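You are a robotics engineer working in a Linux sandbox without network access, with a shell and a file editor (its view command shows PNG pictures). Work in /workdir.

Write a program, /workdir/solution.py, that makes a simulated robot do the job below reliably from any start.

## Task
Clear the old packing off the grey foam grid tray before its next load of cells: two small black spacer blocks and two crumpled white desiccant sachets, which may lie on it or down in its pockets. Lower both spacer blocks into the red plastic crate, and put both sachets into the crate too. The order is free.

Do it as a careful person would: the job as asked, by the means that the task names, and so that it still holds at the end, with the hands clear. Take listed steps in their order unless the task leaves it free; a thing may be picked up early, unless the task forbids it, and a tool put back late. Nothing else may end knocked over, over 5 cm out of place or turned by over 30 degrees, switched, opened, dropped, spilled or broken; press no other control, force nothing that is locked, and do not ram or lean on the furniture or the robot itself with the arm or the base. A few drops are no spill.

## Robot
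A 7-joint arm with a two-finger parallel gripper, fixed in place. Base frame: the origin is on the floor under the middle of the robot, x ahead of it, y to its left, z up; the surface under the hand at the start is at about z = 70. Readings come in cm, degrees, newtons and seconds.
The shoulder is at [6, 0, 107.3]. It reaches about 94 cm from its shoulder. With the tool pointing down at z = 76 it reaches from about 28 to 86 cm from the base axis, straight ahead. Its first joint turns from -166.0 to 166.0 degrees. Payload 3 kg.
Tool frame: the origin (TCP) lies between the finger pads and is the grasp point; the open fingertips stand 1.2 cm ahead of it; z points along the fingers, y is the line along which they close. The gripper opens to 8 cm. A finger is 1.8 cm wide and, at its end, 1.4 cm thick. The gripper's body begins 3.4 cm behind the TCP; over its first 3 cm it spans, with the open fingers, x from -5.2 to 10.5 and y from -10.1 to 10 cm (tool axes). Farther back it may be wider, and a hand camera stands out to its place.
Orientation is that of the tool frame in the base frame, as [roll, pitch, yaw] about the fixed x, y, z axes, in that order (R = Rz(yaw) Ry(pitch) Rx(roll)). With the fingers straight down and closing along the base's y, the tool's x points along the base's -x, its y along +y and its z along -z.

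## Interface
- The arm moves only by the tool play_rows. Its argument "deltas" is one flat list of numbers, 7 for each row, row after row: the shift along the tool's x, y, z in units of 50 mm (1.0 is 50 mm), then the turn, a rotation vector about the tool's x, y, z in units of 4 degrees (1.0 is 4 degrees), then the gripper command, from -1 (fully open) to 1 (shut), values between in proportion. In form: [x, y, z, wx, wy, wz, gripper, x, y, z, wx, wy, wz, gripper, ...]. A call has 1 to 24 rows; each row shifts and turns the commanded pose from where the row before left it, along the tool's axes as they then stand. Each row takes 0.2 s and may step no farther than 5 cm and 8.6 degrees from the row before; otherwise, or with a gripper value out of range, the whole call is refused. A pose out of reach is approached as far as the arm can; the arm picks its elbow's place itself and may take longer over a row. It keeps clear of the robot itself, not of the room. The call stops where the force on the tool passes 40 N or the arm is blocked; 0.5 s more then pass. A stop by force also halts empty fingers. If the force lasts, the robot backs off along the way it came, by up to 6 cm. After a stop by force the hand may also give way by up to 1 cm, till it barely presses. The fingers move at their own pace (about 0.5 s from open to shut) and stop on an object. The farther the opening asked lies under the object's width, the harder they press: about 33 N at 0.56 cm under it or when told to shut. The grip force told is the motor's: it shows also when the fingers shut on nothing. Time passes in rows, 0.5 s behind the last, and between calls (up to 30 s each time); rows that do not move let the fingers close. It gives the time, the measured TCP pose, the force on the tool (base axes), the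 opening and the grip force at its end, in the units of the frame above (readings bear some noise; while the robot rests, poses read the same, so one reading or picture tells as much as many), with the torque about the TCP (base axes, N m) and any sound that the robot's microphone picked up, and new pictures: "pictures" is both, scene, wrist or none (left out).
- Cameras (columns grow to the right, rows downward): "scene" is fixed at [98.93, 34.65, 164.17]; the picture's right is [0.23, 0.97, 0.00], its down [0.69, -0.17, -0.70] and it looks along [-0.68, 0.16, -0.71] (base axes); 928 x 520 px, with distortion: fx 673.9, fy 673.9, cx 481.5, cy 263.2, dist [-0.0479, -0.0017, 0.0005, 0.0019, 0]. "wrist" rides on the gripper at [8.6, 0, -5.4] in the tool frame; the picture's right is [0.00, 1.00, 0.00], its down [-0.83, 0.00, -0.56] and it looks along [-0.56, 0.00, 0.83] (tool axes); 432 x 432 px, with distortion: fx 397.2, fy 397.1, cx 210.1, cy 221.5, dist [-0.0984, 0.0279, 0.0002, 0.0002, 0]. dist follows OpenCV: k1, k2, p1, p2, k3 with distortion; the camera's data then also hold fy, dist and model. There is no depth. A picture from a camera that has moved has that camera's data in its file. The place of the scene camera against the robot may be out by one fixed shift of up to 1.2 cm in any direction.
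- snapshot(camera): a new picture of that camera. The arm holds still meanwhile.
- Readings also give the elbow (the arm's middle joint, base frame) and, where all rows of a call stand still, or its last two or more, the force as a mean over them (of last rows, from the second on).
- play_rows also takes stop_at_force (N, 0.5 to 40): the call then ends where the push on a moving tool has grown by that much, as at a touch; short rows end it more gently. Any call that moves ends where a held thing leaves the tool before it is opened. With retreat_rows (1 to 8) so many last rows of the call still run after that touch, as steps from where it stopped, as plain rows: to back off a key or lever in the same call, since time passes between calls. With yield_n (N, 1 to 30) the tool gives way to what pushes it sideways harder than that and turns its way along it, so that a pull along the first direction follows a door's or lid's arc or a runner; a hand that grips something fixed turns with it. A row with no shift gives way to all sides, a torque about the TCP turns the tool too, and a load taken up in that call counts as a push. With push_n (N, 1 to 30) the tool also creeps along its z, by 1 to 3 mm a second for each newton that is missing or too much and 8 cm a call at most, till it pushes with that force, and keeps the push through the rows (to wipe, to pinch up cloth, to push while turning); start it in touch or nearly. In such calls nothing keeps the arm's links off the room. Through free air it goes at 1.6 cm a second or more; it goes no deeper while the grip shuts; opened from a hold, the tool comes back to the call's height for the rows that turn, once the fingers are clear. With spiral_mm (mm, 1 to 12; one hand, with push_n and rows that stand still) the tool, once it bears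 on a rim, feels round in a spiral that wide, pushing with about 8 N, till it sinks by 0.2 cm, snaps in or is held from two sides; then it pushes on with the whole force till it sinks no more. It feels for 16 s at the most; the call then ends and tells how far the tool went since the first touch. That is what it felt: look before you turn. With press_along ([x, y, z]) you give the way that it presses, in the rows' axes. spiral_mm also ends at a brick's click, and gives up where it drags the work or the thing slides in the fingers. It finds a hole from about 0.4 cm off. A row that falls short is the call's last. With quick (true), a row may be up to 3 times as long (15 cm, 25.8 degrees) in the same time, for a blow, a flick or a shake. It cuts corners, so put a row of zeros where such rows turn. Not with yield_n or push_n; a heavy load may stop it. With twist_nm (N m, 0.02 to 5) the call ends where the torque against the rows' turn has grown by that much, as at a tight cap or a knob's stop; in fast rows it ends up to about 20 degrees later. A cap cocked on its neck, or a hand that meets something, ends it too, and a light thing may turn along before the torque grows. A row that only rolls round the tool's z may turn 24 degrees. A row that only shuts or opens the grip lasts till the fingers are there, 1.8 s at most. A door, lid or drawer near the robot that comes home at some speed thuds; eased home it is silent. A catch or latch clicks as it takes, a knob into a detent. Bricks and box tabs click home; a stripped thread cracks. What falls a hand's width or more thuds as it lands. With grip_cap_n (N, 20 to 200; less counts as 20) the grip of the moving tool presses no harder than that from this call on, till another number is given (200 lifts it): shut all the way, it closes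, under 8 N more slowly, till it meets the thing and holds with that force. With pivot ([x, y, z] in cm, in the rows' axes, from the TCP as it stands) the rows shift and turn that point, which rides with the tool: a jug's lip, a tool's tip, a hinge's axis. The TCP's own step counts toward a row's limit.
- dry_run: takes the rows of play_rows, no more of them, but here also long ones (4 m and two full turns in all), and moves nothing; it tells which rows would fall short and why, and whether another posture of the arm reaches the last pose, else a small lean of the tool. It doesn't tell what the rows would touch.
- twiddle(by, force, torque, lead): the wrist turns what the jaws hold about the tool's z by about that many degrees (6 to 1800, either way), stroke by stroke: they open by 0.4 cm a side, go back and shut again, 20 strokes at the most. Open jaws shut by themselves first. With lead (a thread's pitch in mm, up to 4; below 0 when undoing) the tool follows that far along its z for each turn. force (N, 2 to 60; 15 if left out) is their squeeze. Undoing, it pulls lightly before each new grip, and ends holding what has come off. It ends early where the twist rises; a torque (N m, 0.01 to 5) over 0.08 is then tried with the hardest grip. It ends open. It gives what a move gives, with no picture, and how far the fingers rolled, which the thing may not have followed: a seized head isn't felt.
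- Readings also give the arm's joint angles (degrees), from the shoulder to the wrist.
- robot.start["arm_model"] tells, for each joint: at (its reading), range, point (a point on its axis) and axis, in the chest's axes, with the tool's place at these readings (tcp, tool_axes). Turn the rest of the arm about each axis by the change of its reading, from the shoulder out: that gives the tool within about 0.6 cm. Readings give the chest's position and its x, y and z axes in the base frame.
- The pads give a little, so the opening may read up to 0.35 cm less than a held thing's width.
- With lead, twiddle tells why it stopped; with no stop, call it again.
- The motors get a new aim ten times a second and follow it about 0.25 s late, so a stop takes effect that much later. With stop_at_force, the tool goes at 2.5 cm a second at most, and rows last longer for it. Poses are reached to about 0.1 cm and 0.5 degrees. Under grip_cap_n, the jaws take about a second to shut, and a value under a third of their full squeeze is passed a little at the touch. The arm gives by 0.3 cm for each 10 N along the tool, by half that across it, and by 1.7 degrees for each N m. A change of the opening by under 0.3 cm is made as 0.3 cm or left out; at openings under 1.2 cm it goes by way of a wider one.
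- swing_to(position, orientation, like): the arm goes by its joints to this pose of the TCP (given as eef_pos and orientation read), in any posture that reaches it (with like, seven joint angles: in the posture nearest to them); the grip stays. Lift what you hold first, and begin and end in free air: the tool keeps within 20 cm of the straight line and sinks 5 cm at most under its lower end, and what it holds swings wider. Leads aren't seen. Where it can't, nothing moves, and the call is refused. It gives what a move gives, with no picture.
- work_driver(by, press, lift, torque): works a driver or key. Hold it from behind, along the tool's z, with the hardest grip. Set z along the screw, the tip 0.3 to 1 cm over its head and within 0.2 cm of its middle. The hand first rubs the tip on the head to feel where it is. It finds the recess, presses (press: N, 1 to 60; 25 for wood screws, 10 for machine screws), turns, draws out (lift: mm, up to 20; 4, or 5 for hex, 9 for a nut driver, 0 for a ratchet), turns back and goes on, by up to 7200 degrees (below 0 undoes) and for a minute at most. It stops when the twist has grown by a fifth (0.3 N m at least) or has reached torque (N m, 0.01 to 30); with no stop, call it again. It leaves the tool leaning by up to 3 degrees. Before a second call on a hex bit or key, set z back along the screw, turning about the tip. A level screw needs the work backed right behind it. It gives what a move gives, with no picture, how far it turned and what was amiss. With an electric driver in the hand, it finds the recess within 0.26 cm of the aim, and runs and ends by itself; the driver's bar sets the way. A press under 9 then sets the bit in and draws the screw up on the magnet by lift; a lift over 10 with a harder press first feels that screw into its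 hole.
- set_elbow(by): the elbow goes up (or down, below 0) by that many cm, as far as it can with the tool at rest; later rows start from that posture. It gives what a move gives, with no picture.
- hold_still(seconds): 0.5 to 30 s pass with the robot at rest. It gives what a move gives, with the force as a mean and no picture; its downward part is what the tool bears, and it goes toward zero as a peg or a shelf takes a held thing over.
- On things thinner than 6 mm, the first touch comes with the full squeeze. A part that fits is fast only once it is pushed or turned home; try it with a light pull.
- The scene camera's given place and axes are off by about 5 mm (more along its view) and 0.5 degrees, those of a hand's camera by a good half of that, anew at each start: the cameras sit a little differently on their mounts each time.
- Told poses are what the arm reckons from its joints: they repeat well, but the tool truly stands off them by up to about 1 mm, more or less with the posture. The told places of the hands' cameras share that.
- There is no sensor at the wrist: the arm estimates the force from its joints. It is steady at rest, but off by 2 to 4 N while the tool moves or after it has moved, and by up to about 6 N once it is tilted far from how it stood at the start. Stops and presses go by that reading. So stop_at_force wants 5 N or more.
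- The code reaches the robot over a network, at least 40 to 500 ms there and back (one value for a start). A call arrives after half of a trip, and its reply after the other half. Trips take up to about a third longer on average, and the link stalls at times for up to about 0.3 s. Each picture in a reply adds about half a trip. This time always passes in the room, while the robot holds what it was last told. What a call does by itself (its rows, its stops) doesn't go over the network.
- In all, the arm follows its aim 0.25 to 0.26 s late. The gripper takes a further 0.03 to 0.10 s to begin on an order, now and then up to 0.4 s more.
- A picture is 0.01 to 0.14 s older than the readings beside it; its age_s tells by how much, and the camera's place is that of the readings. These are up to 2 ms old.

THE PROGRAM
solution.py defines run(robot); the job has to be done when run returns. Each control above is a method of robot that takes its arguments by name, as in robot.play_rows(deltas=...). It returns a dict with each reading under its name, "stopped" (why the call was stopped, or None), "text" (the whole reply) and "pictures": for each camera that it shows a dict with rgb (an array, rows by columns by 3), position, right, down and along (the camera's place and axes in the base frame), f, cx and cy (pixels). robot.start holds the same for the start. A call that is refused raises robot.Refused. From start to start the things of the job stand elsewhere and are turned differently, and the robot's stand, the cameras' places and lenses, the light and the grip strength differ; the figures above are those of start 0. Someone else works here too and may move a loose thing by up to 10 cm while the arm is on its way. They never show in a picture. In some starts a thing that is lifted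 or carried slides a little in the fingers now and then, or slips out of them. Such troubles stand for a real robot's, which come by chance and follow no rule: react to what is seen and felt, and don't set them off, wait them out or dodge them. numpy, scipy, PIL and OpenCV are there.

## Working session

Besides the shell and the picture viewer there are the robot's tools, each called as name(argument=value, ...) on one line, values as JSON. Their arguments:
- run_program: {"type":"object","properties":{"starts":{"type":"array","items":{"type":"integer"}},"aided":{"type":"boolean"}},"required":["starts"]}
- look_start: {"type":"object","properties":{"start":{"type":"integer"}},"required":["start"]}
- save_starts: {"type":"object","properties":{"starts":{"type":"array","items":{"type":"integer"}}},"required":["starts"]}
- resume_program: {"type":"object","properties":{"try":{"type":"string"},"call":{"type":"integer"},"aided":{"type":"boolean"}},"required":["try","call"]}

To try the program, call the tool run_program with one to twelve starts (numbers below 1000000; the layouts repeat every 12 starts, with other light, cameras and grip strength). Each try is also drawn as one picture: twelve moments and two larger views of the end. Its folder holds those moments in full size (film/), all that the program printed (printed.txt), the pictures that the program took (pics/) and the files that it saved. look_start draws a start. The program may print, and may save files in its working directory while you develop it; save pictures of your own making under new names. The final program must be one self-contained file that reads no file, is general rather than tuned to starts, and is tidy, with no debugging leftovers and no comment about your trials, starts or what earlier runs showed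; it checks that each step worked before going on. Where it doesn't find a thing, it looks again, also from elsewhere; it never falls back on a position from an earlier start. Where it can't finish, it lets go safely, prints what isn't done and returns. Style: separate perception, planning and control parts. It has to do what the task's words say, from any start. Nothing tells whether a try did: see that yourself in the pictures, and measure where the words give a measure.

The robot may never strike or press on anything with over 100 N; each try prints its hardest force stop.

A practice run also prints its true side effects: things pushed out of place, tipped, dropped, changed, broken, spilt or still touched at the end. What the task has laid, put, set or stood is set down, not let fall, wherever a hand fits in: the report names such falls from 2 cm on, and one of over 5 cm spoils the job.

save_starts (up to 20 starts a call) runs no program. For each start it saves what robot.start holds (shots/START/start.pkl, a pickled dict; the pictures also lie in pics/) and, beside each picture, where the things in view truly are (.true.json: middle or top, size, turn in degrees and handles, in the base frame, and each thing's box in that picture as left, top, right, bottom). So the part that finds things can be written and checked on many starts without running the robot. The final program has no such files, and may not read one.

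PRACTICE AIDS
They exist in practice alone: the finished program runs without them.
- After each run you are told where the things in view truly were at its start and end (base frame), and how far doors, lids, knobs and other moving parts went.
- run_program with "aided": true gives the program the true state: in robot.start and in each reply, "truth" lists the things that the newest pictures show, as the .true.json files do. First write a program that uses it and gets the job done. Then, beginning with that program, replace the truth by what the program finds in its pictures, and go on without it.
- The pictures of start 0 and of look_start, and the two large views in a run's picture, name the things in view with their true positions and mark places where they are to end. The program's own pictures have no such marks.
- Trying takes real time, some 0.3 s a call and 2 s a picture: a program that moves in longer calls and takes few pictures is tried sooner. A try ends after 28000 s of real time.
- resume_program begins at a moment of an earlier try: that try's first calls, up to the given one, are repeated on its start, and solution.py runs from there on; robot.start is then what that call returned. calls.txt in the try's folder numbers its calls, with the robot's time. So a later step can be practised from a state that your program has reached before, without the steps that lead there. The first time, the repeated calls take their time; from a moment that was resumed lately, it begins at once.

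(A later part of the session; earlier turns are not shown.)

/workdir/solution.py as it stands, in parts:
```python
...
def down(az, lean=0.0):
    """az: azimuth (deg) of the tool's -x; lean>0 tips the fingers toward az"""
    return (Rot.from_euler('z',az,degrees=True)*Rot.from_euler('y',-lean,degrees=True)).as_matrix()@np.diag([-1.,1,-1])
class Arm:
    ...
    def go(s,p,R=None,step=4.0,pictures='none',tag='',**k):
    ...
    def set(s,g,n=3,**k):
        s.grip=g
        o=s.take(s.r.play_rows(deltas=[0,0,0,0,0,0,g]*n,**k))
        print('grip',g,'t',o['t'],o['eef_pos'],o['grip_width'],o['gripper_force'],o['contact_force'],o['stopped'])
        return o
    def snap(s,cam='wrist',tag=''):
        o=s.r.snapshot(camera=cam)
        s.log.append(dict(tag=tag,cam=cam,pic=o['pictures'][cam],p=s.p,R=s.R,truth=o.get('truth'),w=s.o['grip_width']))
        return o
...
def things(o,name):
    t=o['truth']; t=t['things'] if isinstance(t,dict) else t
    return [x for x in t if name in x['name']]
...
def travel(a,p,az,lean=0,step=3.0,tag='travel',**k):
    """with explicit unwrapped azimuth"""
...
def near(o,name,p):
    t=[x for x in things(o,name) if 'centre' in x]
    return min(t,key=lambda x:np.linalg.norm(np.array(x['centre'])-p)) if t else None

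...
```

resume_program(try="008_start1", call=21, aided=true)

```text
start 1: the program ran to its end; ended at 187 s after 101 calls; force stops 3, the hardest at 40 N; side effects: none; picture: runs/009_start1/film.png
truly, at the start (base frame, cm): spacer block middle [26.8, 33.8, 75.7], turned 45.0 degrees; reject crate top [55.2, 48.1, 81.3], turned 135.0 degrees; spacer block middle [56.3, 4.3, 75.7], turned 45.0 degrees; desiccant sachet middle [40.4, 11.0, 82.2], turned 45.0 degrees; desiccant sachet middle [12.1, 39.0, 82.9], turned 45.0 degrees
truly, at the end (base frame, cm): spacer block middle [29.7, 33.8, 75.7], turned 45.0 degrees; reject crate top [54.7, 48.5, 81.3], turned 135.0 degrees; spacer block middle [54.6, 38.2, 82.6], turned -141.0 degrees; desiccant sachet middle [40.1, 11.3, 82.2], turned 45.0 degrees; desiccant sachet middle [11.9, 39.2, 82.9], turned 45.0 degrees; reject crate middle [54.7, 48.5, 88.6], turned 135.0 degrees; battery cell middle [-2.7, 63.5, 84.7], turned 45.0 degrees; foam grid tray middle [57.6, 64.7, 75.0], turned 45.0 degrees; battery cell middle [6.1, 72.2, 84.7], turned 45.0 degrees
pos.15 slow: touch 78.3 tool moved 2.33 F [-0.1, 0.7, 0.2] [1.6, -4.4, 1.0, 0.0] -> [1.7, -3.1, 0.0, 0.0] stopped in row 23: the force on the tool passed its limit at
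push5 slow: touch 78.25 tool moved 1.17 F [-1.0, 0.5, 2.3] [1.7, -4.4, 0.0, 0.0] -> [1.8, -4.2, 0.0, 0.0] stopped in row 13: the force on the tool passed its limit at
push8 slow: touch 78.29 tool moved 2.23 F [0.7, -2.5, 7.3] [1.8, -4.2, 0.0, 0.0] -> [2.0, -2.8, -1.0, 0.0] 
pos.3 slow: touch 78.31 tool moved 1.82 F [-0.4, 0.3, 2.3] [2.0, -4.5, 0.0, 0.0] -> [2.1, -3.9, 0.0, 0.0] stopped in row 19: the force on the tool passed its limit at
push6 trail: touch 78.5 tool moved 2.31 F [-2.2, -2.5, 9.2] [2.1, -3.9, 0.0, 0.0] -> [2.1, -3.8, 0.0, 0.0] 
push6 lead: touch 78.45 tool moved 2.39 F [-3.1, -3.7, 7.7] [2.1, -3.8, 0.0, 0.0] -> [2.1, -3.3, 0.0, 0.0] 
push6 trail fast: touch 78.5 tool moved 2.26 F [-1.2, -0.6, 5.8] [2.1, -3.3, 0.0, 0.0] -> [2.0, -3.0, 0.0, 0.0] 
push6 x along: touch 78.29 tool moved 2.31 F [1.4, 0.3, 3.6] [2.0, -4.5, 1.0, 0.0] -> [2.1, -3.5, 0.0, 0.0] 
push3 slow: touch 78.3 tool moved 2.28 F [-1.7, -1.0, 4.3] [2.1, -3.5, 0.0, 0.0] -> [2.1, -3.2, 0.0, 0.0] 
push6 yield: touch 78.27 tool moved 2.24 F [1.1, -0.4, 1.9] [2.1, -3.2, 0.0, 0.0] -> [2.1, -2.1, 0.0, 0.0]
```

```bash
cd /workdir; cp dev/lib2.txt solution.py; cat >> solution.py <<'EOF'

def g(w): return 1-w/4
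def run(robot):
    import io,contextlib
    ev=[]
    with open('full.txt','w') as f, contextlib.redirect_stdout(f):
        try: job(robot,ev)
        except Exception as e: ev.append(repr(e))
    open('ev.txt','w').write('\n'.join(ev)+'\n'); print('\n'.join(ev))
def job(robot,ev):
    a=Arm(robot); yaw=45
    u=np.array([np.cos(np.radians(yaw)),np.sin(np.radians(yaw)),0]); v=np.array([-u[1],u[0],0])
    def blk():
        o=a.snap('wrist'); t=near(o,'block',a.p)
        return np.array(t['centre']),t['yaw']-yaw,t['tilt']
    s,_,_=blk(); c=s-1.6*u+4.4*v
    def uv(b): return np.round([(b[0]-c)@u,(b[0]-c)@v,b[1],b[2]],1).tolist()
    a.set(1,2); a.go(a.p+[0,0,1],down(yaw-90))
    for gap,phi,k in [(1.1,12,dict(push_n=4,step=.15)),(1.1,12,dict(step=.15)),(1.5,18,dict(step=.2)),(0.8,7,dict(push_n=4,step=.15)),(0.8,7,dict(step=.15)),(0.5,3,dict(push_n=5,step=.1)),(0.5,0,dict(push_n=7,step=.1)),(0.1,0,dict(push_n=7,step=.1)),(0.1,0,dict(push_n=10,step=.05)),(2.0,20,dict(step=.2))]:
        b=blk(); s=b[0]; d=gap-5.5
        if uv(b)[1]>d+0.15:
            q=s+v*5.0; q=q-u*((q-c)@u)*0.3
            a.grip=1; a.go([q[0],q[1],82],down(yaw-90)); a.set(1,2); a.go([q[0],q[1],77.2],step=.5,stop_at_force=8)
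            e=q+v*(d-uv(b)[1]-0.6)
            a.go([e[0],e[1],77.2],step=.3,stop_at_force=8,tag='back'); a.go(a.p+v*.3+[0,0,4.8])
            b=blk(); s=b[0]
        R=down(yaw-90,-phi); edge=R@np.array([-.9,0,1.2])
        e=c+u*np.clip(uv(b)[0],-1.5,1.5)+v*(-9+3*np.tan(np.radians(phi))+0.25); e[2]=77.1
        q=e-edge; ax=R[:,2]
        a.grip=1; a.go(q-ax*4,R); a.set(1,2); a.go(q-ax*.5,step=1,stop_at_force=8); o=a.go(q+ax*.5,step=0.08,stop_at_force=5)
        zt=(a.p+edge)[2]
        t0=a.p.copy(); o=a.go(a.p+v*3,R,tag='DRAG',**k); mv=(a.p-t0)@v
        F=o['contact_force']; a.go(a.p+[0,0,4.5]); b2=blk()
        ev.append(f'{gap} {phi} {k}: edge z {zt:.2f} tool moved {mv:.2f} F {F} {uv(b)} -> {uv(b2)} {(o["stopped"] or "")[:60]}')
EOF
```

```text
(no output)
```

resume_program(try="008_start1", call=21, aided=true)

```text
start 1: the program ran to its end; ended at 271 s after 143 calls; force stops 4, the hardest at 40 N; side effects: none; picture: runs/010_start1/film.png
truly, at the start (base frame, cm): spacer block middle [26.8, 33.8, 75.7], turned 45.0 degrees; reject crate top [55.2, 48.1, 81.3], turned 135.0 degrees; spacer block middle [56.3, 4.3, 75.7], turned 45.0 degrees; desiccant sachet middle [40.4, 11.0, 82.2], turned 45.0 degrees; desiccant sachet middle [12.1, 39.0, 82.9], turned 45.0 degrees
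truly, at the end (base frame, cm): spacer block middle [29.7, 33.8, 75.7], turned 45.0 degrees; reject crate top [54.6, 48.5, 81.3], turned 135.0 degrees; spacer block middle [54.5, 38.3, 82.6], turned -141.0 degrees; desiccant sachet middle [39.9, 11.5, 82.2], turned 45.0 degrees; desiccant sachet middle [11.8, 39.3, 82.8], turned 45.0 degrees; reject crate middle [54.6, 48.5, 88.6], turned 135.0 degrees; foam grid tray middle [57.5, 64.9, 75.0], turned 45.0 degrees
1.1 12 {'push_n': 4, 'step': 0.15}: edge z 77.04 tool moved 3.05 F [-0.9, -0.5, 5.8] [1.6, -4.4, 1.0, 0.0] -> [1.8, -3.2, 1.0, 0.0] 
1.1 12 {'step': 0.15}: edge z 77.04 tool moved 3.06 F [-1.7, 0.7, 1.7] [1.9, -4.4, 1.0, 0.0] -> [1.9, -3.6, 1.0, 0.0] 
1.5 18 {'step': 0.2}: edge z 76.96 tool moved 2.94 F [-0.1, -2.3, 8.9] [1.8, -3.9, 0.0, 0.0] -> [2.1, -2.2, 0.0, 0.0] 
0.8 7 {'push_n': 4, 'step': 0.15}: edge z 77.06 tool moved 3.01 F [0.5, 0.2, 0.6] [2.1, -4.8, 0.0, 0.0] -> [2.1, -4.5, 0.0, 0.0] 
0.8 7 {'step': 0.15}: edge z 77.12 tool moved 2.98 F [-1.4, -0.2, 2.4] [2.1, -4.8, 0.0, 0.0] -> [2.1, -4.3, 0.0, 0.0] 
0.5 3 {'push_n': 5, 'step': 0.1}: edge z 77.15 tool moved 3.07 F [-1.5, -1.5, 7.4] [2.0, -5.0, 0.0, 0.0] -> [2.1, -3.2, 0.0, 0.0] 
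0.5 0 {'push_n': 7, 'step': 0.1}: edge z 77.06 tool moved 2.86 F [-3.0, -5.7, 6.8] [2.1, -3.2, 0.0, 0.0] -> [2.1, -0.4, 0.0, 0.0] 
0.1 0 {'push_n': 7, 'step': 0.1}: edge z 77.40 tool moved 2.93 F [-0.7, -3.9, 5.9] [2.1, -2.8, 0.0, 0.0] -> [2.1, -0.4, 0.0, 0.0] 
0.1 0 {'push_n': 10, 'step': 0.05}: edge z 76.75 tool moved 1.29 F [-1.8, -1.3, 2.9] [2.1, -2.2, 0.0, 0.0] -> [2.2, -2.0, 0.0, 0.0] stopped in row 6: the force on the tool passed its limit at 
2.0 20 {'step': 0.2}: edge z 76.86 tool moved 2.98 F [0.4, -1.6, 4.2] [2.2, -3.4, 0.0, 0.0] -> [2.1, -2.1, 0.0, 0.0]
```

```bash
cd /workdir; ls runs | tail -3; cp dev/lib2.txt solution.py; cat >> solution.py <<'EOF'

def g(w): return 1-w/4
def run(robot):
    import io,contextlib
    ev=[]
    with open('full.txt','w') as f, contextlib.redirect_stdout(f):
        try: job(robot,ev)
        except Exception as e: ev.append(repr(e))
    open('ev.txt','w').write('\n'.join(ev)+'\n'); print('\n'.join(ev))
def job(robot,ev):
    a=Arm(robot); yaw=45; a.az=0; a.lean=0
    u=np.array([np.cos(np.radians(yaw)),np.sin(np.radians(yaw)),0]); v=np.array([-u[1],u[0],0])
    B=things(robot.start,'block'); B.sort(key=lambda x:np.dot(x['centre'],v)); c0=np.array(B[1]['centre'])
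    def crate(o): return np.array([x for x in things(o,'crate') if 'top' in x][0]['top'])
    k0=crate(robot.start)
    def blk():
        sh=crate(a.snap('scene'))-k0
        o=a.snap('wrist'); t=near(o,'block',a.p); c=c0+sh
        s=np.array(t['centre'])
        return s,c,np.round([(s-c)@u,(s-c)@v,t['yaw']-yaw,t['tilt']],1).tolist(),np.round([sh@u,sh@v],1).tolist()
    a.set(1,2); travel(a,[c0[0],c0[1],104],yaw-90); a.go([c0[0],c0[1],83])
    for gap,phi,k in [(1.1,12,dict(press=.25,step=.6)),(1.1,12,dict(press=.25,step=1.5)),(0.8,7,dict(press=.25,step=1.5)),(0.8,7,dict(press=.15,step=3)),(0.5,3,dict(press=.2,step=1.5)),(0.5,3,dict(press=.3,step=.5)),(1.5,18,dict(press=.2,step=1.5)),(0.1,0,dict(press=.2,step=1.5)),(0.1,0,dict(press=.15,step=3)),(0.1,0,dict(push_n=7,step=.1))]:
        s,c,b,sh=blk(); d=gap-5.5
        if b[1]>d+0.15:
            q=s+v*5.0
            a.grip=1; a.go([q[0],q[1],82],down(yaw-90)); a.set(1,2); a.go([q[0],q[1],76.9],step=.5,stop_at_force=8)
            e=q+v*(d-b[1]-0.6)
            a.go([e[0],e[1],76.9],step=.3,stop_at_force=8,tag='back'); a.go(a.p+v*.3+[0,0,5.1])
            s,c,b,sh=blk()
        R=down(yaw-90,-phi); edge=R@np.array([-.9,0,1.2])
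        e=c+u*np.clip(b[0],-1.5,1.5)+v*(-9+3*np.tan(np.radians(phi))+0.25); e[2]=77.1
        q=e-edge; ax=R[:,2]
        a.grip=1; a.go(q-ax*4,R); a.set(1,2); a.go(q-ax*.5,step=1,stop_at_force=8); o=a.go(q+ax*.5,step=0.08,stop_at_force=5)
        zt=(a.p+edge)[2]; k2=dict(k); pr=k2.pop('press',0)
        if pr: a.go(a.p-[0,0,pr],R,step=.05)
        F0=a.o['contact_force']
        t0=a.p.copy(); p1=a.p+v*3; p1[2]=zt-edge[2]-pr; 
        o=a.go(a.p+v*3,R,tag='DRAG',**k2); mv=(a.p-t0)@v
        F=o['contact_force']; a.go(a.p+[0,0,4.5]); _,_,b2,sh2=blk()
        ev.append(f'{gap} {phi} {k}: edge z {zt:.2f} tool {mv:.2f} F {F0} {F} {b} -> {b2} tray {sh2} {(o["stopped"] or "")[8:60]}')
EOF
```

```text
008_start9
009_start1
010_start1
```

run_program(starts=[6], aided=true)

```text
start 6: the program ran to its end; ended at 236 s after 182 calls; force stops 4, the hardest at 40 N; side effects: none; picture: runs/011_start6/film.png
truly, at the start (base frame, cm): spacer block middle [20.6, 34.8, 75.7], turned 45.0 degrees; reject crate top [49.0, 49.0, 81.3], turned 135.0 degrees; spacer block middle [50.1, 5.3, 75.7], turned 45.0 degrees; desiccant sachet middle [34.3, 11.9, 82.2], turned 45.0 degrees; desiccant sachet middle [6.0, 39.9, 82.9], turned 45.0 degrees
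truly, at the end (base frame, cm): spacer block middle [24.9, 32.7, 75.7], turned 45.0 degrees; reject crate top [48.6, 49.3, 81.3], turned 135.0 degrees; spacer block middle [49.7, 5.6, 75.7], turned 45.0 degrees; desiccant sachet middle [33.8, 12.3, 82.2], turned 45.0 degrees; desiccant sachet middle [5.7, 40.1, 82.9], turned 45.0 degrees; reject crate middle [48.6, 49.3, 88.6], turned 135.0 degrees; foam grid tray middle [51.3, 65.8, 75.0], turned 45.0 degrees
1.1 12 {'press': 0.25, 'step': 0.6}: edge z 77.12 tool 2.93 F [-0.8, -0.7, 3.6] [-0.7, -3.6, 4.2] [0.0, -4.5, 0.0, 0.0] -> [0.2, -1.8, -1.0, 0.0] tray [0.0, 0.0] 
1.1 12 {'press': 0.25, 'step': 1.5}: edge z 77.07 tool 2.96 F [-2.3, 0.2, 3.3] [-0.2, -1.0, 12.3] [0.2, -4.5, 0.0, 0.0] -> [0.4, -1.7, 0.0, 0.0] tray [-0.0, 0.1] 
0.8 7 {'press': 0.25, 'step': 1.5}: edge z 77.09 tool 2.93 F [-0.4, -1.2, 6.8] [-0.2, -1.0, 4.5] [0.4, -4.8, 0.0, 0.0] -> [0.5, -1.9, 0.0, 0.0] tray [-0.0, 0.1] 
0.8 7 {'press': 0.15, 'step': 3}: edge z 77.08 tool 2.98 F [-3.0, -3.5, 10.5] [-0.3, -3.0, 4.3] [0.6, -4.8, 0.0, 0.0] -> [0.6, -2.1, 0.0, 0.0] tray [-0.0, 0.1] 
0.5 3 {'press': 0.2, 'step': 1.5}: edge z 77.13 tool 2.97 F [-1.0, -1.7, 4.9] [1.4, -1.1, 4.7] [0.6, -5.1, 0.0, 0.0] -> [0.7, -2.5, -1.0, 0.0] tray [-0.0, 0.3] 
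0.5 3 {'press': 0.3, 'step': 0.5}: edge z 77.12 tool 2.94 F [-0.7, -3.0, 5.5] [0.4, -2.7, 4.3] [0.8, -5.2, 0.0, 0.0] -> [0.9, -2.9, 1.0, 0.0] tray [-0.0, 0.3] 
1.5 18 {'press': 0.2, 'step': 1.5}: edge z 76.99 tool 3.05 F [-0.3, -3.0, 8.7] [1.0, -1.3, 5.1] [0.9, -4.0, 0.0, 0.0] -> [1.0, -1.1, 0.0, 0.0] tray [-0.0, 0.4] 
0.1 0 {'press': 0.2, 'step': 1.5}: edge z 77.07 tool 3.02 F [0.2, -2.6, 5.1] [0.0, -2.1, 4.7] [1.1, -5.5, 0.0, 0.0] -> [1.3, -2.9, 0.0, 0.0] tray [-0.0, 0.4] 
0.1 0 {'press': 0.15, 'step': 3}: edge z 77.05 tool 1.49 F [-2.0, -4.4, 6.1] [-4.9, -5.3, 13.1] [1.3, -5.4, 0.0, 0.0] -> [1.6, -4.9, 0.0, 0.0] tray [-0.0, 0.4] in row 2: the force on the tool passed its limit at 
0.1 0 {'push_n': 7, 'step': 0.1}: edge z 77.13 tool 0.11 F [-0.7, -2.5, 0.5] [0.6, -2.4, 3.0] [1.6, -5.0, 0.0, 0.0] -> [1.6, -5.0, 0.0, 0.0] tray [-0.1, 0.5] in row 4: the force on the tool passed its limit at
```

```bash
cd /workdir; cp solution.py dev/hooktest.py; cat > dev/s2.py <<'EOF'
import pickle,cv2,numpy as np,sys
rows=[]
for r in ['008_start0','008_start3','008_start4','008_start8']:
    L=pickle.load(open(f'runs/{r}/log.pkl','rb'))
    ims=[]
    for tag in ['block1far','block1near','sachet2far','sachet3far']:
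        e=[x for x in L if x['tag']==tag][0]; ims.append(e['pic']['rgb'])
    rows.append(np.hstack(ims))
cv2.imwrite('dev/sheet.png',np.vstack(rows)[...,::-1])
EOF
python dev/s2.py
```

```text
(no output)
```

View /workdir/dev/sheet.png

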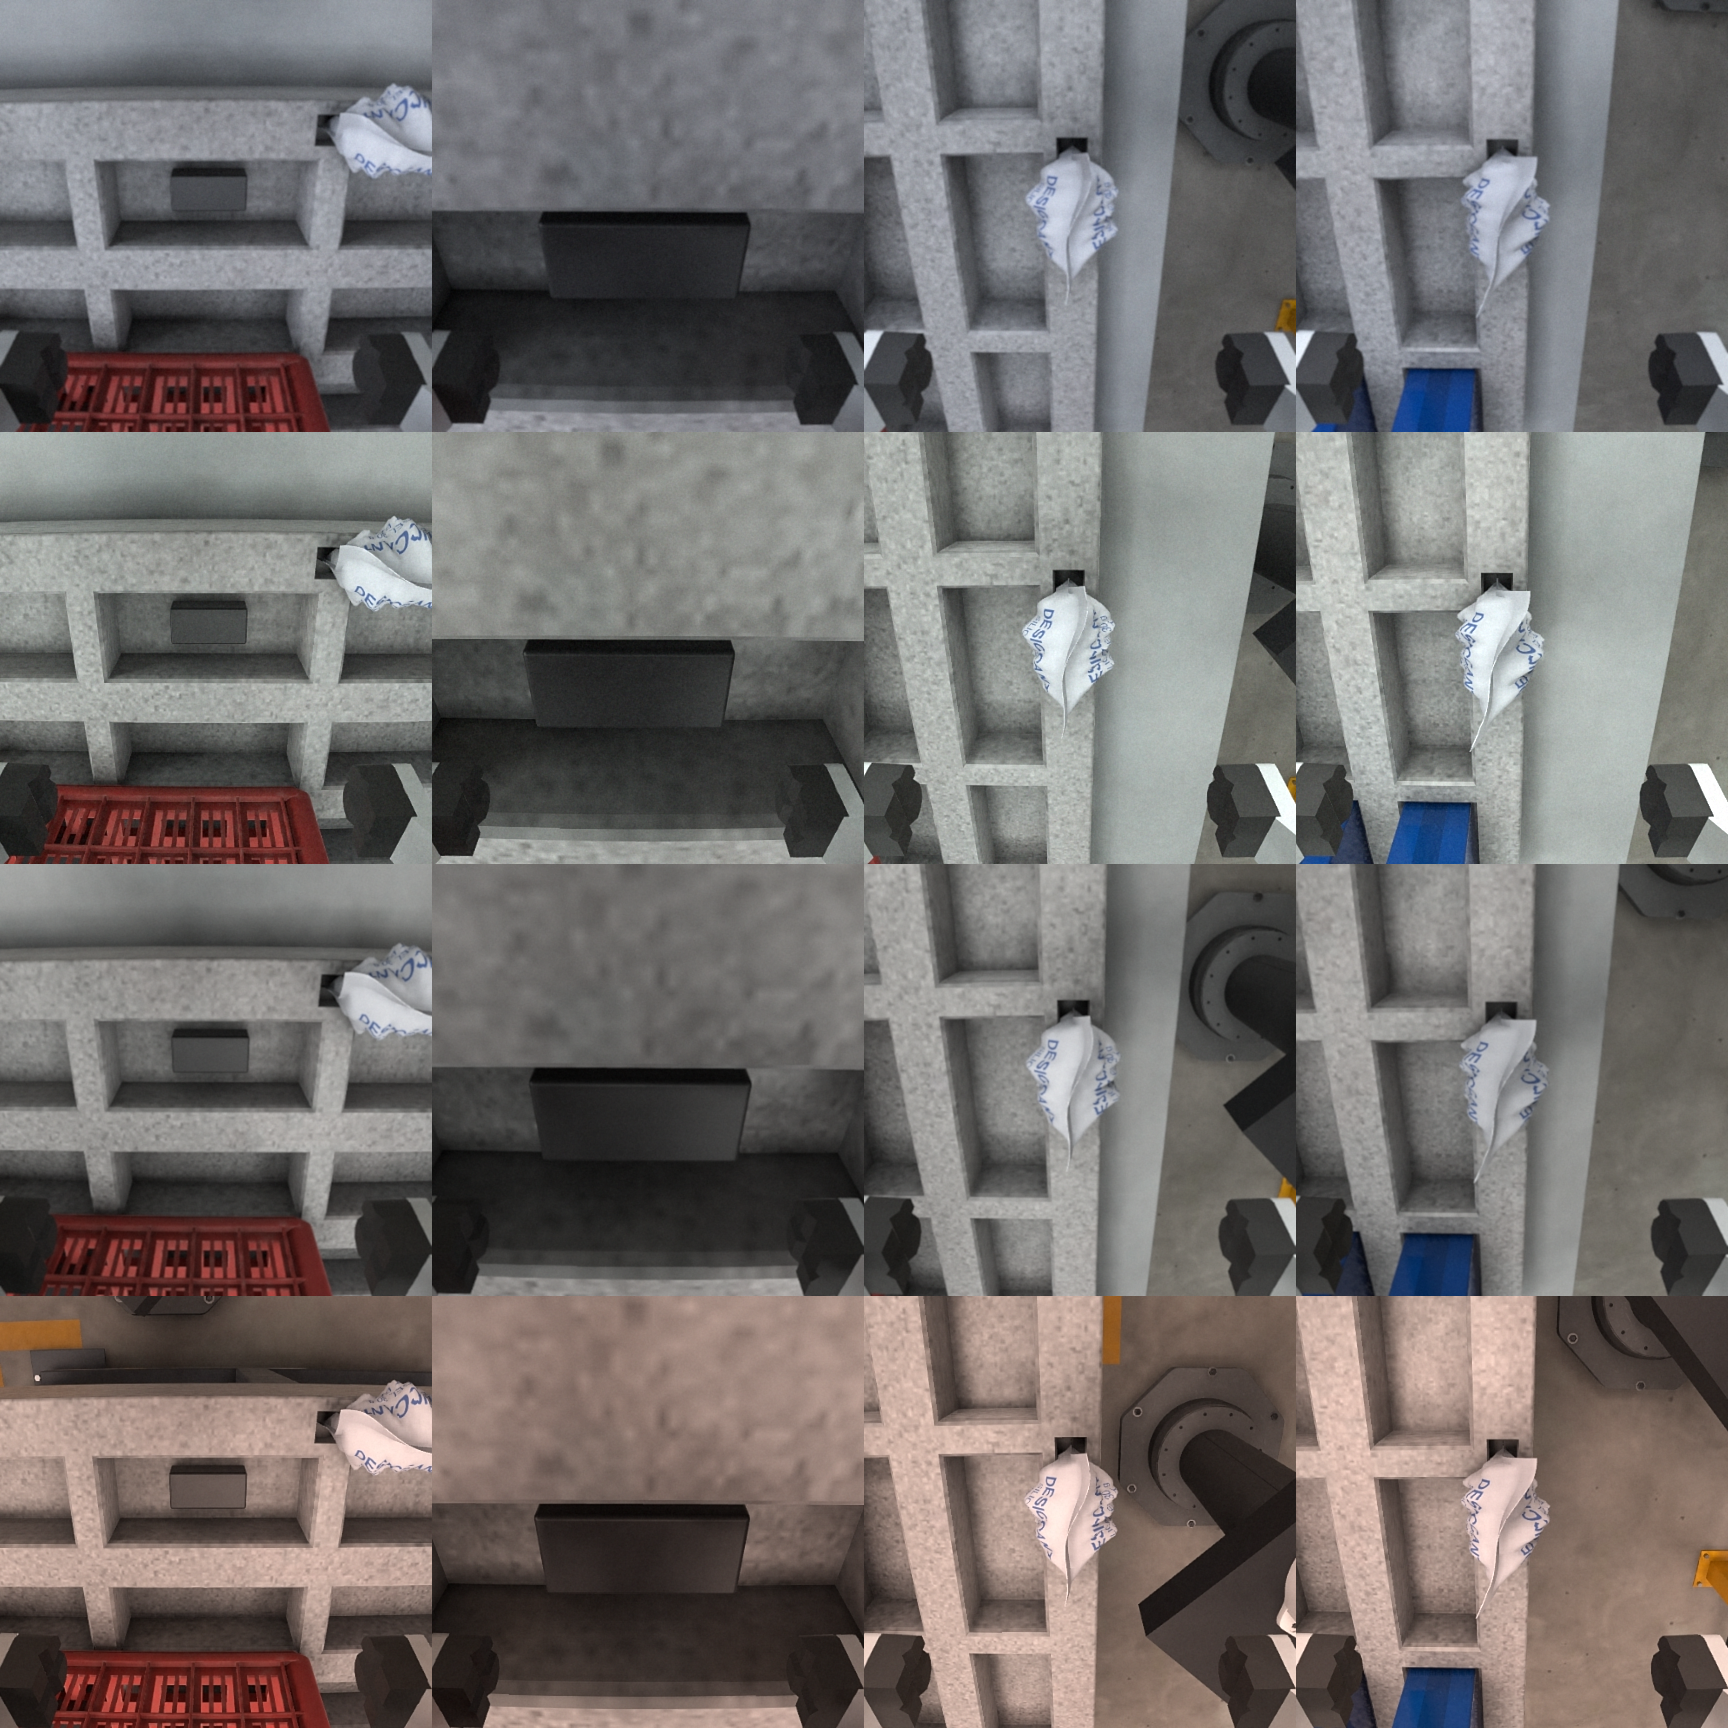

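```bash
cd /workdir; cp dev/lib2.txt solution.py; cat >> solution.py <<'EOF'

def g(w): return 1-w/4
def run(robot):
    import io,contextlib
    ev=[]
    with open('full.txt','w') as f, contextlib.redirect_stdout(f):
        try: job(robot,ev)
        except Exception as e: ev.append(repr(e))
    open('ev.txt','w').write('\n'.join(ev)+'\n'); print('\n'.join(ev))
def job(robot,ev):
    a=Arm(robot); yaw=45; a.az=0; a.lean=0
    u=np.array([np.cos(np.radians(yaw)),np.sin(np.radians(yaw)),0]); v=np.array([-u[1],u[0],0])
    B=things(robot.start,'block'); B.sort(key=lambda x:np.dot(x['centre'],v)); c=np.array(B[0]['centre'])
    def blk():
        o=a.snap('wrist'); t=near(o,'block',a.p)
        s=np.array(t['centre'])
        return s,np.round([(s-c)@u,(s-c)@v,(t['yaw']-yaw+90)%180-90,t['tilt']],1).tolist()
    a.set(1,2); travel(a,[c[0],c[1],104],yaw); a.go([c[0],c[1],83])
    # azimuth offset, lean, opening, press, du, dv, twist
    T=[(0,3,0,.25,0,-3,0),(0,3,0,.25,0,3,0),(0,3,2,.25,0,-3,0),(0,1.5,1.5,.3,0,3,0),(0,3,0,.25,1.5,0,0),(0,3,0,.25,-1.5,0,0),
       (0,3,2,.25,0,0,22),(0,3,2,.25,0,0,22),(0,3,2,.3,0,0,-22),(0,3,0,.3,0,0,-22),(0,3,3,.35,0,0,-22),(0,3,3,.35,0,0,22),(-90,-3,0,.25,0,-3,0),(-90,-3,0,.25,0,3,0)]
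    for daz,lean,w,pr,du,dv,tw in T:
        s,b=blk(); az=yaw+b[2]+daz
        R=down(az,lean); edge=R@np.array([.9*np.sign(lean),0,1.2]); q=np.array([s[0],s[1],77.1])-edge
        a.grip=g(w); a.go(q+[0,0,4],R); a.set(g(w),2); a.go(q+[0,0,.5],step=1,stop_at_force=8); o=a.go(q-[0,0,.5],step=0.08,stop_at_force=5)
        zt=(a.p+edge)[2]
        a.go(a.p-[0,0,pr],R,step=.05); F0=a.o['contact_force']
        R2=down(az+tw,lean); e2=R2@np.array([.9*np.sign(lean),0,1.2])
        o=a.go(a.p+edge-e2+u*du+v*dv,R2,step=1.5)
        a.go(a.p+[0,0,4.5]); _,b2=blk()
        ev.append(f'{(daz,lean,w,pr,du,dv,tw)}: z {zt:.2f} Fz {F0[2]} {o["contact_force"][2]} {b} -> {b2} {(o["stopped"] or "")[8:60]}')
EOF
```

```text
(no output)
```

run_program(starts=[6], aided=true)

```text
start 6: the program ran to its end; ended at 186 s after 129 calls; force stops 7, the hardest at 40 N; side effects: none; picture: runs/012_start6/film.png
truly, at the start (base frame, cm): spacer block middle [20.6, 34.8, 75.7], turned 45.0 degrees; reject crate top [49.0, 49.0, 81.3], turned 135.0 degrees; spacer block middle [50.1, 5.3, 75.7], turned 45.0 degrees; desiccant sachet middle [34.3, 11.9, 82.2], turned 45.0 degrees; desiccant sachet middle [6.0, 39.9, 82.9], turned 45.0 degrees
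truly, at the end (base frame, cm): spacer block middle [20.5, 34.9, 75.7], turned 45.0 degrees; reject crate top [48.6, 49.4, 81.3], turned 135.0 degrees; spacer block middle [54.8, 3.2, 75.7], turned 46.0 degrees; desiccant sachet middle [33.7, 12.5, 82.2], turned 45.0 degrees; desiccant sachet middle [5.6, 40.2, 82.9], turned 45.0 degrees
(0, 3, 0, 0.25, 0, -3, 0): z 77.13 Fz 5.3 2.6 [1.2, -3.6, 3.0, 0.0] -> [1.5, -5.3, 2.0, 0.0] in row 3: the force on the tool passed its limit at 
(0, 3, 0, 0.25, 0, 3, 0): z 77.13 Fz 6.7 21.5 [1.5, -5.3, 2.0, 0.0] -> [1.7, -4.5, 1.0, 0.0] 
(0, 3, 2, 0.25, 0, -3, 0): z 77.13 Fz 5.2 2.0 [1.7, -4.5, 1.0, 0.0] -> [1.8, -5.3, 1.0, 0.0] in row 3: the force on the tool passed its limit at 
(0, 1.5, 1.5, 0.3, 0, 3, 0): z 77.14 Fz 5.6 3.4 [1.8, -5.3, 1.0, 0.0] -> [1.8, -5.2, 1.0, 0.0] in row 3: the force on the tool passed its limit at 
(0, 3, 0, 0.25, 1.5, 0, 0): z 77.15 Fz 8.7 1.5 [1.8, -5.2, 1.0, 0.0] -> [2.1, -5.4, 0.0, 0.0] in row 2: the force on the tool passed its limit at 
(0, 3, 0, 0.25, -1.5, 0, 0): z 77.14 Fz 11.1 6.7 [2.1, -5.4, 0.0, 0.0] -> [0.9, -5.3, 0.0, 0.0] 
(0, 3, 2, 0.25, 0, 0, 22): z 77.12 Fz 3.2 7.6 [0.9, -5.3, 0.0, 0.0] -> [1.1, -5.3, 1.0, 0.0] 
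(0, 3, 2, 0.25, 0, 0, 22): z 77.15 Fz 4.0 5.0 [1.1, -5.3, 1.0, 0.0] -> [1.3, -5.2, 4.0, 0.0] 
(0, 3, 2, 0.3, 0, 0, -22): z 77.16 Fz 7.6 7.9 [1.3, -5.2, 4.0, 0.0] -> [1.6, -5.2, -3.0, 0.0] 
(0, 3, 0, 0.3, 0, 0, -22): z 77.14 Fz 13.9 5.8 [1.6, -5.2, -3.0, 0.0] -> [1.6, -5.2, -3.0, 0.0] 
(0, 3, 3, 0.35, 0, 0, -22): z 77.14 Fz 9.4 8.1 [1.6, -5.2, -3.0, 0.0] -> [1.5, -5.2, -7.0, 0.0] 
(0, 3, 3, 0.35, 0, 0, 22): z 77.13 Fz 5.6 5.5 [1.5, -5.2, -7.0, 0.0] -> [1.7, -5.1, 0.0, 0.0] 
(-90, -3, 0, 0.25, 0, -3, 0): z 77.16 Fz 9.3 1.9 [1.7, -5.1, 0.0, 0.0] -> [1.8, -5.2, 0.0, 0.0] in row 2: the force on the tool passed its limit at 
(-90, -3, 0, 0.25, 0, 3, 0): z 77.15 Fz 14.5 1.6 [1.8, -5.2, 0.0, 0.0] -> [1.8, -4.8, 1.0, 0.0] in row 3: the force on the tool passed its limit at
```

```bash
cd /workdir; python - <<'EOF'
import pickle
s=pickle.load(open('shots/0/start.pkl','rb'))
print({k:(v if k not in('pictures','text','arm_model') else '') for k,v in s.items()})
print(s['arm_model'])
print({k:v for k,v in s['pictures']['wrist'].items() if k!='rgb'})
L=pickle.load(open('runs/008_start0/log.pkl','rb'))
print({k:v for k,v in L[0]['pic'].items() if k!='rgb'})
EOF
ls runs/008_start0/pics | head -4
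```

```text
{'stopped': None, 'text': '', 't': 0.0, 'eef_pos': [40.69, 25.69, 125.61], 'orientation': [-180.0, 0.2, 179.9], 'contact_force': [0.0, 0.0, 0.0], 'moment': [0.0, 0.0, 0.0], 'grip_width': 8.0, 'gripper_force': 0.1, 'joint angles': [33.2, -22.4, 2.7, 114.8, 0.9, 87.5, 35.8], 'elbow': [2.09, -2.1, 139.7], 'chest position': [-0.01, -0.0, 107.31], 'chest axes': [[1.0, 0.0, 0.0], [0.0, 1.0, 0.0], [0.0, 0.0, 1.0]], 'pictures': '', 'arm_model': ''}
{'at': [33.15, -22.39, 2.71, 114.75, 0.89, 87.5, 35.75], 'range': [[-164.0, 164.0], [-99.0, 99.0], [-164.0, 164.0], [6.0, 174.0], [-164.0, 164.0], [-33.0, 179.0], [-209.0, 119.0]], 'point': [[6.0, 0.0, 0.0], [6.0, 0.0, 0.0], [-4.08, -6.58, 29.22], [2.09, -2.09, 32.36], [33.47, 20.58, 39.0], [33.47, 20.58, 39.0], [40.66, 25.69, 28.32]], 'axis': [[0.0, 0.0, 1.0], [-0.5468, 0.8372, 0.0], [-0.3189, -0.2083, 0.9246], [-0.5829, 0.8124, -0.018], [0.8122, 0.5819, -0.0417], [-0.5824, 0.8129, -0.0024], [0.0031, -0.0008, -1.0]], 'slides': [False, False, False, False, False, False, False], 'tcp': [40.69, 25.69, 18.32], 'tool_axes': [[-1.0, 0.0022, -0.0031], [0.0022, 1.0, -0.0008], [0.0031, -0.0008, -1.0]]}
{'position': array([ 32.06,  25.76, 130.97]), 'right': array([2.e-03, 1.e+00, 6.e-04]), 'down': array([ 0.8243, -0.0021,  0.5661]), 'along': array([ 5.662e-01, -6.000e-04, -8.243e-01]), 'f': 397.2, 'cx': 210.1, 'cy': 221.5, 'fy': 397.1, 'dist': array([-0.0984,  0.0279,  0.0002,  0.0002,  0.    ]), 'model': 'radial', 'age_s': 0.045}
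{'position': array([ 39.76,  22.48, 110.8 ]), 'right': array([-7.117e-01,  7.025e-01,  3.000e-04]), 'down': array([0.6425, 0.6506, 0.4048]), 'along': array([ 0.2841,  0.2883, -0.9145]), 'f': 397.2, 'cx': 210.1, 'cy': 221.5, 'fy': 397.1, 'dist': array([-0.0984,  0.0279,  0.0002,  0.0002,  0.    ]), 'model': 'radial', 'age_s': 0.039}
000_scene.json
000_scene.png
000_wrist.json
000_wrist.png
```

```bash
cd /workdir; mkdir -p dev/parts; cat > dev/parts/00_head.py <<'EOF'
"""Clear two spacer blocks and two desiccant sachets off a foam grid tray into a red crate.

Lengths are in cm and angles in degrees, in the robot's base frame. A pose is an array
[x, y, z, azimuth, lean, roll]: with the fingers down, the azimuth is the bearing of the tool's -x,
a positive lean tips the fingers toward that bearing, and the roll turns them about it.
"""
from dataclasses import dataclass, field, replace

import cv2
import numpy as np
from scipy import ndimage, optimize
from scipy.spatial.transform import Rotation

# Sizes of the parts. The tray's u runs across its pockets and its v along them.
POCKET = np.array([7.8, 18.0])
POCKET_PITCH = np.array([12.46, 20.85])
POCKET_DEPTH = 5.7
CRATE_OUTER = np.array([30.0, 40.0])
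CRATE_INNER = np.array([26.2, 36.2])
CRATE_HEIGHT = 17.0
CRATE_FLOOR = 1.2
BLOCK = (3.5, 7.0, 2.7)
TABLE_HEIGHT = 70.0
TRAY_THICKNESS = 10.0
WANTED = {"block": 2, "sachet": 2}

# The hand, in the tool's axes.
FULL_OPENING = 8.0
FINGER_TIP = 1.2
FINGER_HALF_WIDTH = 0.9
CAMERA_PLACE = np.array([8.6, 0.0, -5.4])
CAMERA_SLANT = 34.3
TOOL_DOWN = np.diag([-1.0, 1.0, -1.0])
UP = np.array([0.0, 0.0, 1.0, 0.0, 0.0, 0.0])


# ======================================================================================== geometry

def wrap(angle, period=360.0):
    return (angle + period / 2) % period - period / 2


def heading(angle):
    return np.stack([np.cos(np.radians(angle)), np.sin(np.radians(angle))], axis=-1)


def bearing(vector):
    return np.degrees(np.arctan2(vector[..., 1], vector[..., 0]))


def at_height(xy, z):
    xy = np.asarray(xy, float)
    return np.concatenate([xy, np.broadcast_to(z, xy.shape[:-1])[..., None]], axis=-1)


def combinations(*values):
    """Every combination of the given values, one to a row."""
    return np.stack(np.meshgrid(*values, indexing="ij"), axis=-1).reshape(-1, len(values)).astype(float)


def tool_axes(pose):
    angles = np.asarray(pose, float)[..., 3:] * [1, -1, 1]
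    return Rotation.from_euler("ZYX", angles, degrees=True).as_matrix() @ TOOL_DOWN


def pose_with(tool_point, place, angles):
    """The pose or poses with these angles that bring a point of the tool to a place."""
    place, angles = np.broadcast_arrays(np.asarray(place, float), np.asarray(angles, float))
    pose = np.concatenate([place, angles], axis=-1)
    pose[..., :3] -= np.einsum("...ij,...j->...i", tool_axes(pose), np.asarray(tool_point, float))
    return pose


@dataclass(frozen=True, eq=False)
class Frame:
    """A level frame: its origin in the plan and the bearing of its first axis."""
    centre: np.ndarray
    yaw: float

    def local(self, points):
        return (np.asarray(points)[..., :2] - self.centre) @ heading(np.array([self.yaw, self.yaw + 90])).T

    def world(self, uv):
        return self.centre + np.asarray(uv) @ heading(np.array([self.yaw, self.yaw + 90]))


EOF
cat > dev/parts/20_kin.py <<'EOF'
class Kinematics:
    """The arm's chain, to foresee its reach, its joint limits and the place of its wrist."""

    LONGEST_REACH = 70.6
    WRIST_BEHIND = 20.7
    WRIST_ASIDE = 8.8

    def __init__(self, start):
        model, chest = start["arm_model"], np.array(start["chest axes"])
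        self.at = np.array(model["at"])
        self.limits = np.array(model["range"]) + [4.0, -4.0]
        self.points = np.array(model["point"]) @ chest + start["chest position"]
        self.axes = np.array(model["axis"]) @ chest
        self.tcp = np.array(model["tcp"]) @ chest + start["chest position"]
        self.tool = tool_axes(reading_to_pose(start, 0.0))
        self.shoulder = self.points[1]

    def chain(self, joints):
        """Points on the joints' axes, those axes, the TCP and the tool's axes."""
        steps = Rotation.from_rotvec(self.axes * np.radians(joints - self.at)[:, None]).as_matrix()
        turn, shift, points, axes = np.eye(3), np.zeros(3), [], []
        for point, axis, step in zip(self.points, self.axes, steps):
            points.append(turn @ point + shift)
            axes.append(turn @ axis)
            turn = turn @ step
            shift = points[-1] - turn @ point
        return np.array(points), np.array(axes), turn @ self.tcp + shift, turn @ self.tool

    def within_reach(self, poses):
        """A quick test of the distance from the shoulder to the wrist."""
        fingers = tool_axes(poses)[..., 2]
        span = poses[..., :3] - self.WRIST_BEHIND * fingers - self.shoulder
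        along = np.sum(span * fingers, axis=-1)
        aside = np.linalg.norm(np.cross(span, fingers), axis=-1) - self.WRIST_ASIDE
        distance = np.hypot(along, aside)
        return (distance < self.LONGEST_REACH) & (distance > 24.0)

    def unwind(self, poses, pose, joints):
        """The same poses with the azimuth that keeps the last joint nearest its middle."""
        poses = np.array(poses, float)
        swing = bearing(poses[..., :2] - self.shoulder[:2]) - bearing(pose[:2] - self.shoulder[:2])
        middle = pose[3] + wrap(swing) + joints[6] - self.limits[6].mean()
        poses[..., 3] = middle + wrap(poses[..., 3] - middle)
        return poses

    def follow(self, path, joints):
        """The joint angles along a path, or None where the arm could not follow it."""
        trail = []
        for pose, tool in zip(path, tool_axes(path)):
            for _ in range(8):
                points, axes, tcp, turn = self.chain(joints)
                error = np.r_[pose[:3] - tcp, 30.0 * Rotation.from_matrix(tool @ turn.T).as_rotvec()]
                if np.linalg.norm(error) < 0.3:
                    break
                jacobian = np.vstack([np.cross(axes, tcp - points).T, 30.0 * axes.T])
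                step = jacobian.T @ np.linalg.solve(jacobian @ jacobian.T + 4.0 * np.eye(6), error)
                joints = joints + np.degrees(step)
            else:
                return None
            excess = np.maximum(self.limits[:, 0] - joints, joints - self.limits[:, 1])
            trail.append((joints, excess.max()))
        allowed = max(trail[0][1], 0.0) + 0.5
        return np.array([q for q, _ in trail]) if all(e <= allowed for _, e in trail) else None

    def wrist_balls(self, joints):
        """Centres and radii of balls that cover the wrist and the forearm."""
        points, axes, _, _ = self.chain(joints)
        wrist, side, forearm = points[5], axes[5], -axes[4]
        balls = ((0, 0, 5.2), (0, 4.5, 5.0), (0, 9.0, 4.7), (7, 9.0, 4.0), (14, 6.0, 5.0), (22, 2.0, 6.5))
        return (np.array([wrist + back * forearm + left * side for back, left, _ in balls]),
                np.array([radius for _, _, radius in balls]))


EOF
cat > dev/parts/30_arm.py <<'EOF'
# ========================================================================================= control

class Arm:
    """Moves the hand along paths of poses and keeps the latest readings."""

    def __init__(self, robot):
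        self.robot = robot
        self.opening = FULL_OPENING
        self._read(robot.start, 0.0)

    def _read(self, reply, azimuth):
        self.pose = reading_to_pose(reply, azimuth)
        self.joints = np.array(reply["joint angles"], float)
        self.width = reply["grip_width"]
        self.stopped = reply["stopped"]

    def _play(self, rows, azimuth, **options):
        deltas = [float(value) for row in rows for value in row]
        self._read(self.robot.play_rows(deltas=deltas, **options), azimuth)
        return not self.stopped

    def move(self, *waypoints, step=4.0, **options):
        """Go through the waypoints; False where the motion was stopped."""
        path = subdivide([self.pose, *waypoints], step, 7.5)
        axes = tool_axes(path)
        shifts = np.einsum("nji,nj->ni", axes[:-1], np.diff(path[:, :3], axis=0))
        turns = Rotation.from_matrix(axes[:-1].transpose(0, 2, 1) @ axes[1:]).as_rotvec(degrees=True)
        rows = np.column_stack([shifts / 5, turns / 4, np.full(len(shifts), 1 - self.opening / 4)])
        for first in range(0, len(rows), 24):
            if not self._play(rows[first:first + 24], path[first:first + 25, 3].mean(), **options):
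                return False
        return True

    def is_at(self, pose, tolerance=0.4):
        return np.linalg.norm(self.pose[:3] - pose[:3]) < tolerance and np.abs(self.pose - pose)[3:].max() < 3

    def set_opening(self, opening, ramp=1):
        """Open or close the fingers, over so many rows."""
        openings = np.r_[np.linspace(min(self.opening, FULL_OPENING), opening, ramp + 1)[1:], opening, opening]
        self.opening = opening
        return self._play([[0, 0, 0, 0, 0, 0, 1 - width / 4] for width in openings], self.pose[3])

    def picture(self, camera="wrist"):
        return self.robot.snapshot(camera=camera)["pictures"][camera]


EOF
cat >> dev/parts/00_head.py <<'EOF'
def reading_to_pose(reply, near_azimuth):
    axes = Rotation.from_euler("xyz", reply["orientation"], degrees=True).as_matrix()
    azimuth, pitch, roll = Rotation.from_matrix(axes @ TOOL_DOWN).as_euler("ZYX", degrees=True)
    return np.array([*reply["eef_pos"], near_azimuth + wrap(azimuth - near_azimuth), -pitch, roll])


def subdivide(waypoints, step, turn):
    """Poses through the waypoints, no more than a step and a turn apart."""
    path = [np.asarray(waypoints[0], float)]
    for goal in waypoints[1:]:
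        change = goal - path[-1]
        angle = np.abs(change[3]) * abs(np.sin(np.radians(np.abs(goal[4:]).max()))) * 0.1 + np.linalg.norm(change[3:])
        count = int(np.ceil(max(np.linalg.norm(change[:3]) / step, angle / turn, 1e-6)))
        path.extend(np.linspace(path[-1], goal, count + 1)[1:])
    return np.array(path)


EOF
cat dev/parts/00_head.py dev/parts/20_kin.py > /tmp/k.py; cat >> /tmp/k.py <<'EOF'
import pickle,time
s=pickle.load(open('/workdir/shots/0/start.pkl','rb'))
K=Kinematics(s); p=reading_to_pose(s,0); q=np.array(s['joint angles'])
print(p, K.chain(q)[2]); print(K.wrist_balls(q))
g=np.array([19,60.7,76.8,45,0,0.]); g=K.unwind(g,p,q); print(g)
t=time.time(); tr=K.follow(subdivide([p,g+27*UP,g],6,15),q); print(time.time()-t,tr[-1].round(1),len(tr))
EOF
python /tmp/k.py; grep -m3 -A0 'down t' runs/008_start0/full.txt | cut -c1-220
```

```text
[ 4.06900000e+01  2.56900000e+01  1.25610000e+02 -1.00000000e-01
  2.00000000e-01 -7.01337155e-15] [ 40.64812845  25.70701697 125.59618675]
(array([[ 33.44613119,  20.59652165, 146.28234352],
       [ 30.82280686,  24.25276472, 146.27259062],
       [ 28.19948253,  27.9090078 , 146.26283773],
       [ 22.51709365,  23.8318593 , 146.55960087],
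       [ 18.58358765,  17.31721542, 146.86286593],
       [ 14.42127277,   9.40762329, 147.21069304]]), array([5.2, 5. , 4.7, 4. , 5. , 6.5]))
[19.  60.7 76.8 45.   0.   0. ]
0.0054438114166259766 [ 60.5  41.7  17.3 108.7 -21.4  32.8  46.8] 14
down t 9.2 go [48.5  31.2  76.75] err [-0.01  0.01 -0.06] 0.1 F [0.6, 0.1, -0.2] w 8.0 0.0 q [37.0, 29.9, -0.5, 129.9, 0.8, 20.2, -9.4] None
--
down t 41.9 go [19.   60.7  76.75] err [-0.09 -0.04 -0.08] 0.36 F [-0.6, 0.3, -0.8] w 8.0 0.0 q [70.4, 40.3, 7.4, 109.2, -8.8, 31.3, 38.5] None
--
down t 72.0 go [32.6 37.9 82.9] err [0.03 0.04 0.05] 0.2 F [0.6, 0.4, -1.7] w 7.96 0.1 q [33.1, 14.5, 19.8, 144.1, -12.9, 22.5, -70.7] None
```

```bash
cd /workdir; python - <<'EOF'
p='dev/parts/00_head.py'; s=open(p).read()
s=s.replace("""        angle = np.abs(change[3]) * abs(np.sin(np.radians(np.abs(goal[4:]).max()))) * 0.1 + np.linalg.norm(change[3:])
        count = int(np.ceil(max(np.linalg.norm(change[:3]) / step, angle / turn, 1e-6)))
""","""        count = int(np.ceil(max(np.linalg.norm(change[:3]) / step, np.linalg.norm(change[3:]) / turn, 1e-6)))
""")
open(p,'w').write(s)
EOF
cat dev/parts/00_head.py dev/parts/20_kin.py dev/parts/30_arm.py > solution.py; cat >> solution.py <<'EOF'
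import pickle
def view_pose(target,az,slant,dist):
    d=np.r_[heading(az)*np.sin(np.radians(slant)),-np.cos(np.radians(slant))]
    return pose_with(CAMERA_PLACE,np.asarray(target)-d*dist,[az,slant-CAMERA_SLANT,0])
def run(robot):
    arm=Arm(robot); K=Kinematics(robot.start); log=[]
    T=robot.start['truth']; T=T['things'] if isinstance(T,dict) else T
    B=[t for t in T if 'block' in t['name']]; S=[t for t in T if 'sachet' in t['name']]; C=[t for t in T if 'top' in t][0]
    yaw=B[0]['yaw']; v=heading(yaw+90)
    B.sort(key=lambda t:t['centre'][:2]@v); S.sort(key=lambda t:t['centre'][:2]@v)
    F=Frame(np.array(B[0]['centre'][:2]),yaw)
    def snap(tag):
        o=robot.snapshot(camera='wrist'); log.append(dict(tag=tag,pic=o['pictures']['wrist'],truth=o.get('truth'),pose=arm.pose.copy()))
    def goto(cands):
        for g in cands:
            g=K.unwind(g,arm.pose,arm.joints)
            if not K.within_reach(g): continue
            z=max(104,min(arm.pose[2],g[2])); a=arm.pose.copy(); b=g.copy(); a[2]=max(a[2],z); b[2]=max(b[2],z)
            tr=K.follow(subdivide([arm.pose,a,b,g],6,15),arm.joints)
            if tr is None or tr[:,1].min()<-35: continue
            ok=arm.move(a,b,g)
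            if not ok or not arm.is_at(g): print('miss',g.round(1),arm.pose.round(1),arm.stopped)
            return g
        print('no view')
    def stereo(tag,target,azs,slants,dist,base):
        c=[view_pose(target,az,s,dist) for s in slants for az in azs]
        for g in c: g[:3]-=tool_axes(g)[:,1]*base/2
        g=goto(c)
        if g is None: return
        snap(tag+'L'); g=g.copy(); g[:3]+=tool_axes(g)[:,1]*base; arm.move(g); snap(tag+'R')
    def tp(u,v,z=80.1): return at_height(F.world([u,v]),z)
    stereo('surA',tp(0,8),[yaw,yaw+45,yaw-45],[10,20,0],44,6)
    for k,(da,s,d) in enumerate([(0,5,27),(-80,25,28),(80,30,28),(0,40,30)]):
        if goto([view_pose(tp(4,0),yaw+da+e,s,d) for e in (0,-15,15,-30,30)]) is not None: snap(f'cal{k}')
    stereo('surB',tp(0,48),[yaw,yaw+45,yaw-45],[10,20,0],44,6)
    stereo('crate',tp(30,32,86),[yaw,yaw+20,yaw-20],[15,25,35],38,6)
    for k,t in enumerate(S): stereo(f'sachet{k}',t['centre'],[yaw+90,yaw,yaw-90],[10,20],25,4)
    for k,t in enumerate(B):
        stereo(f'block{k}',t['centre'],[yaw],[15,25],26,4)
        goto([np.array([*t['centre'][:2],82,yaw,0,0])]); snap(f'hover{k}')
        goto([view_pose(t['centre'],yaw,20,24)]); snap(f'again{k}')
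    pickle.dump(dict(start=robot.start,log=log,origin=F.centre,yaw=yaw),open('log.pkl','wb'))
EOF
cp solution.py dev/collect.py
```

```text
(no output)
```

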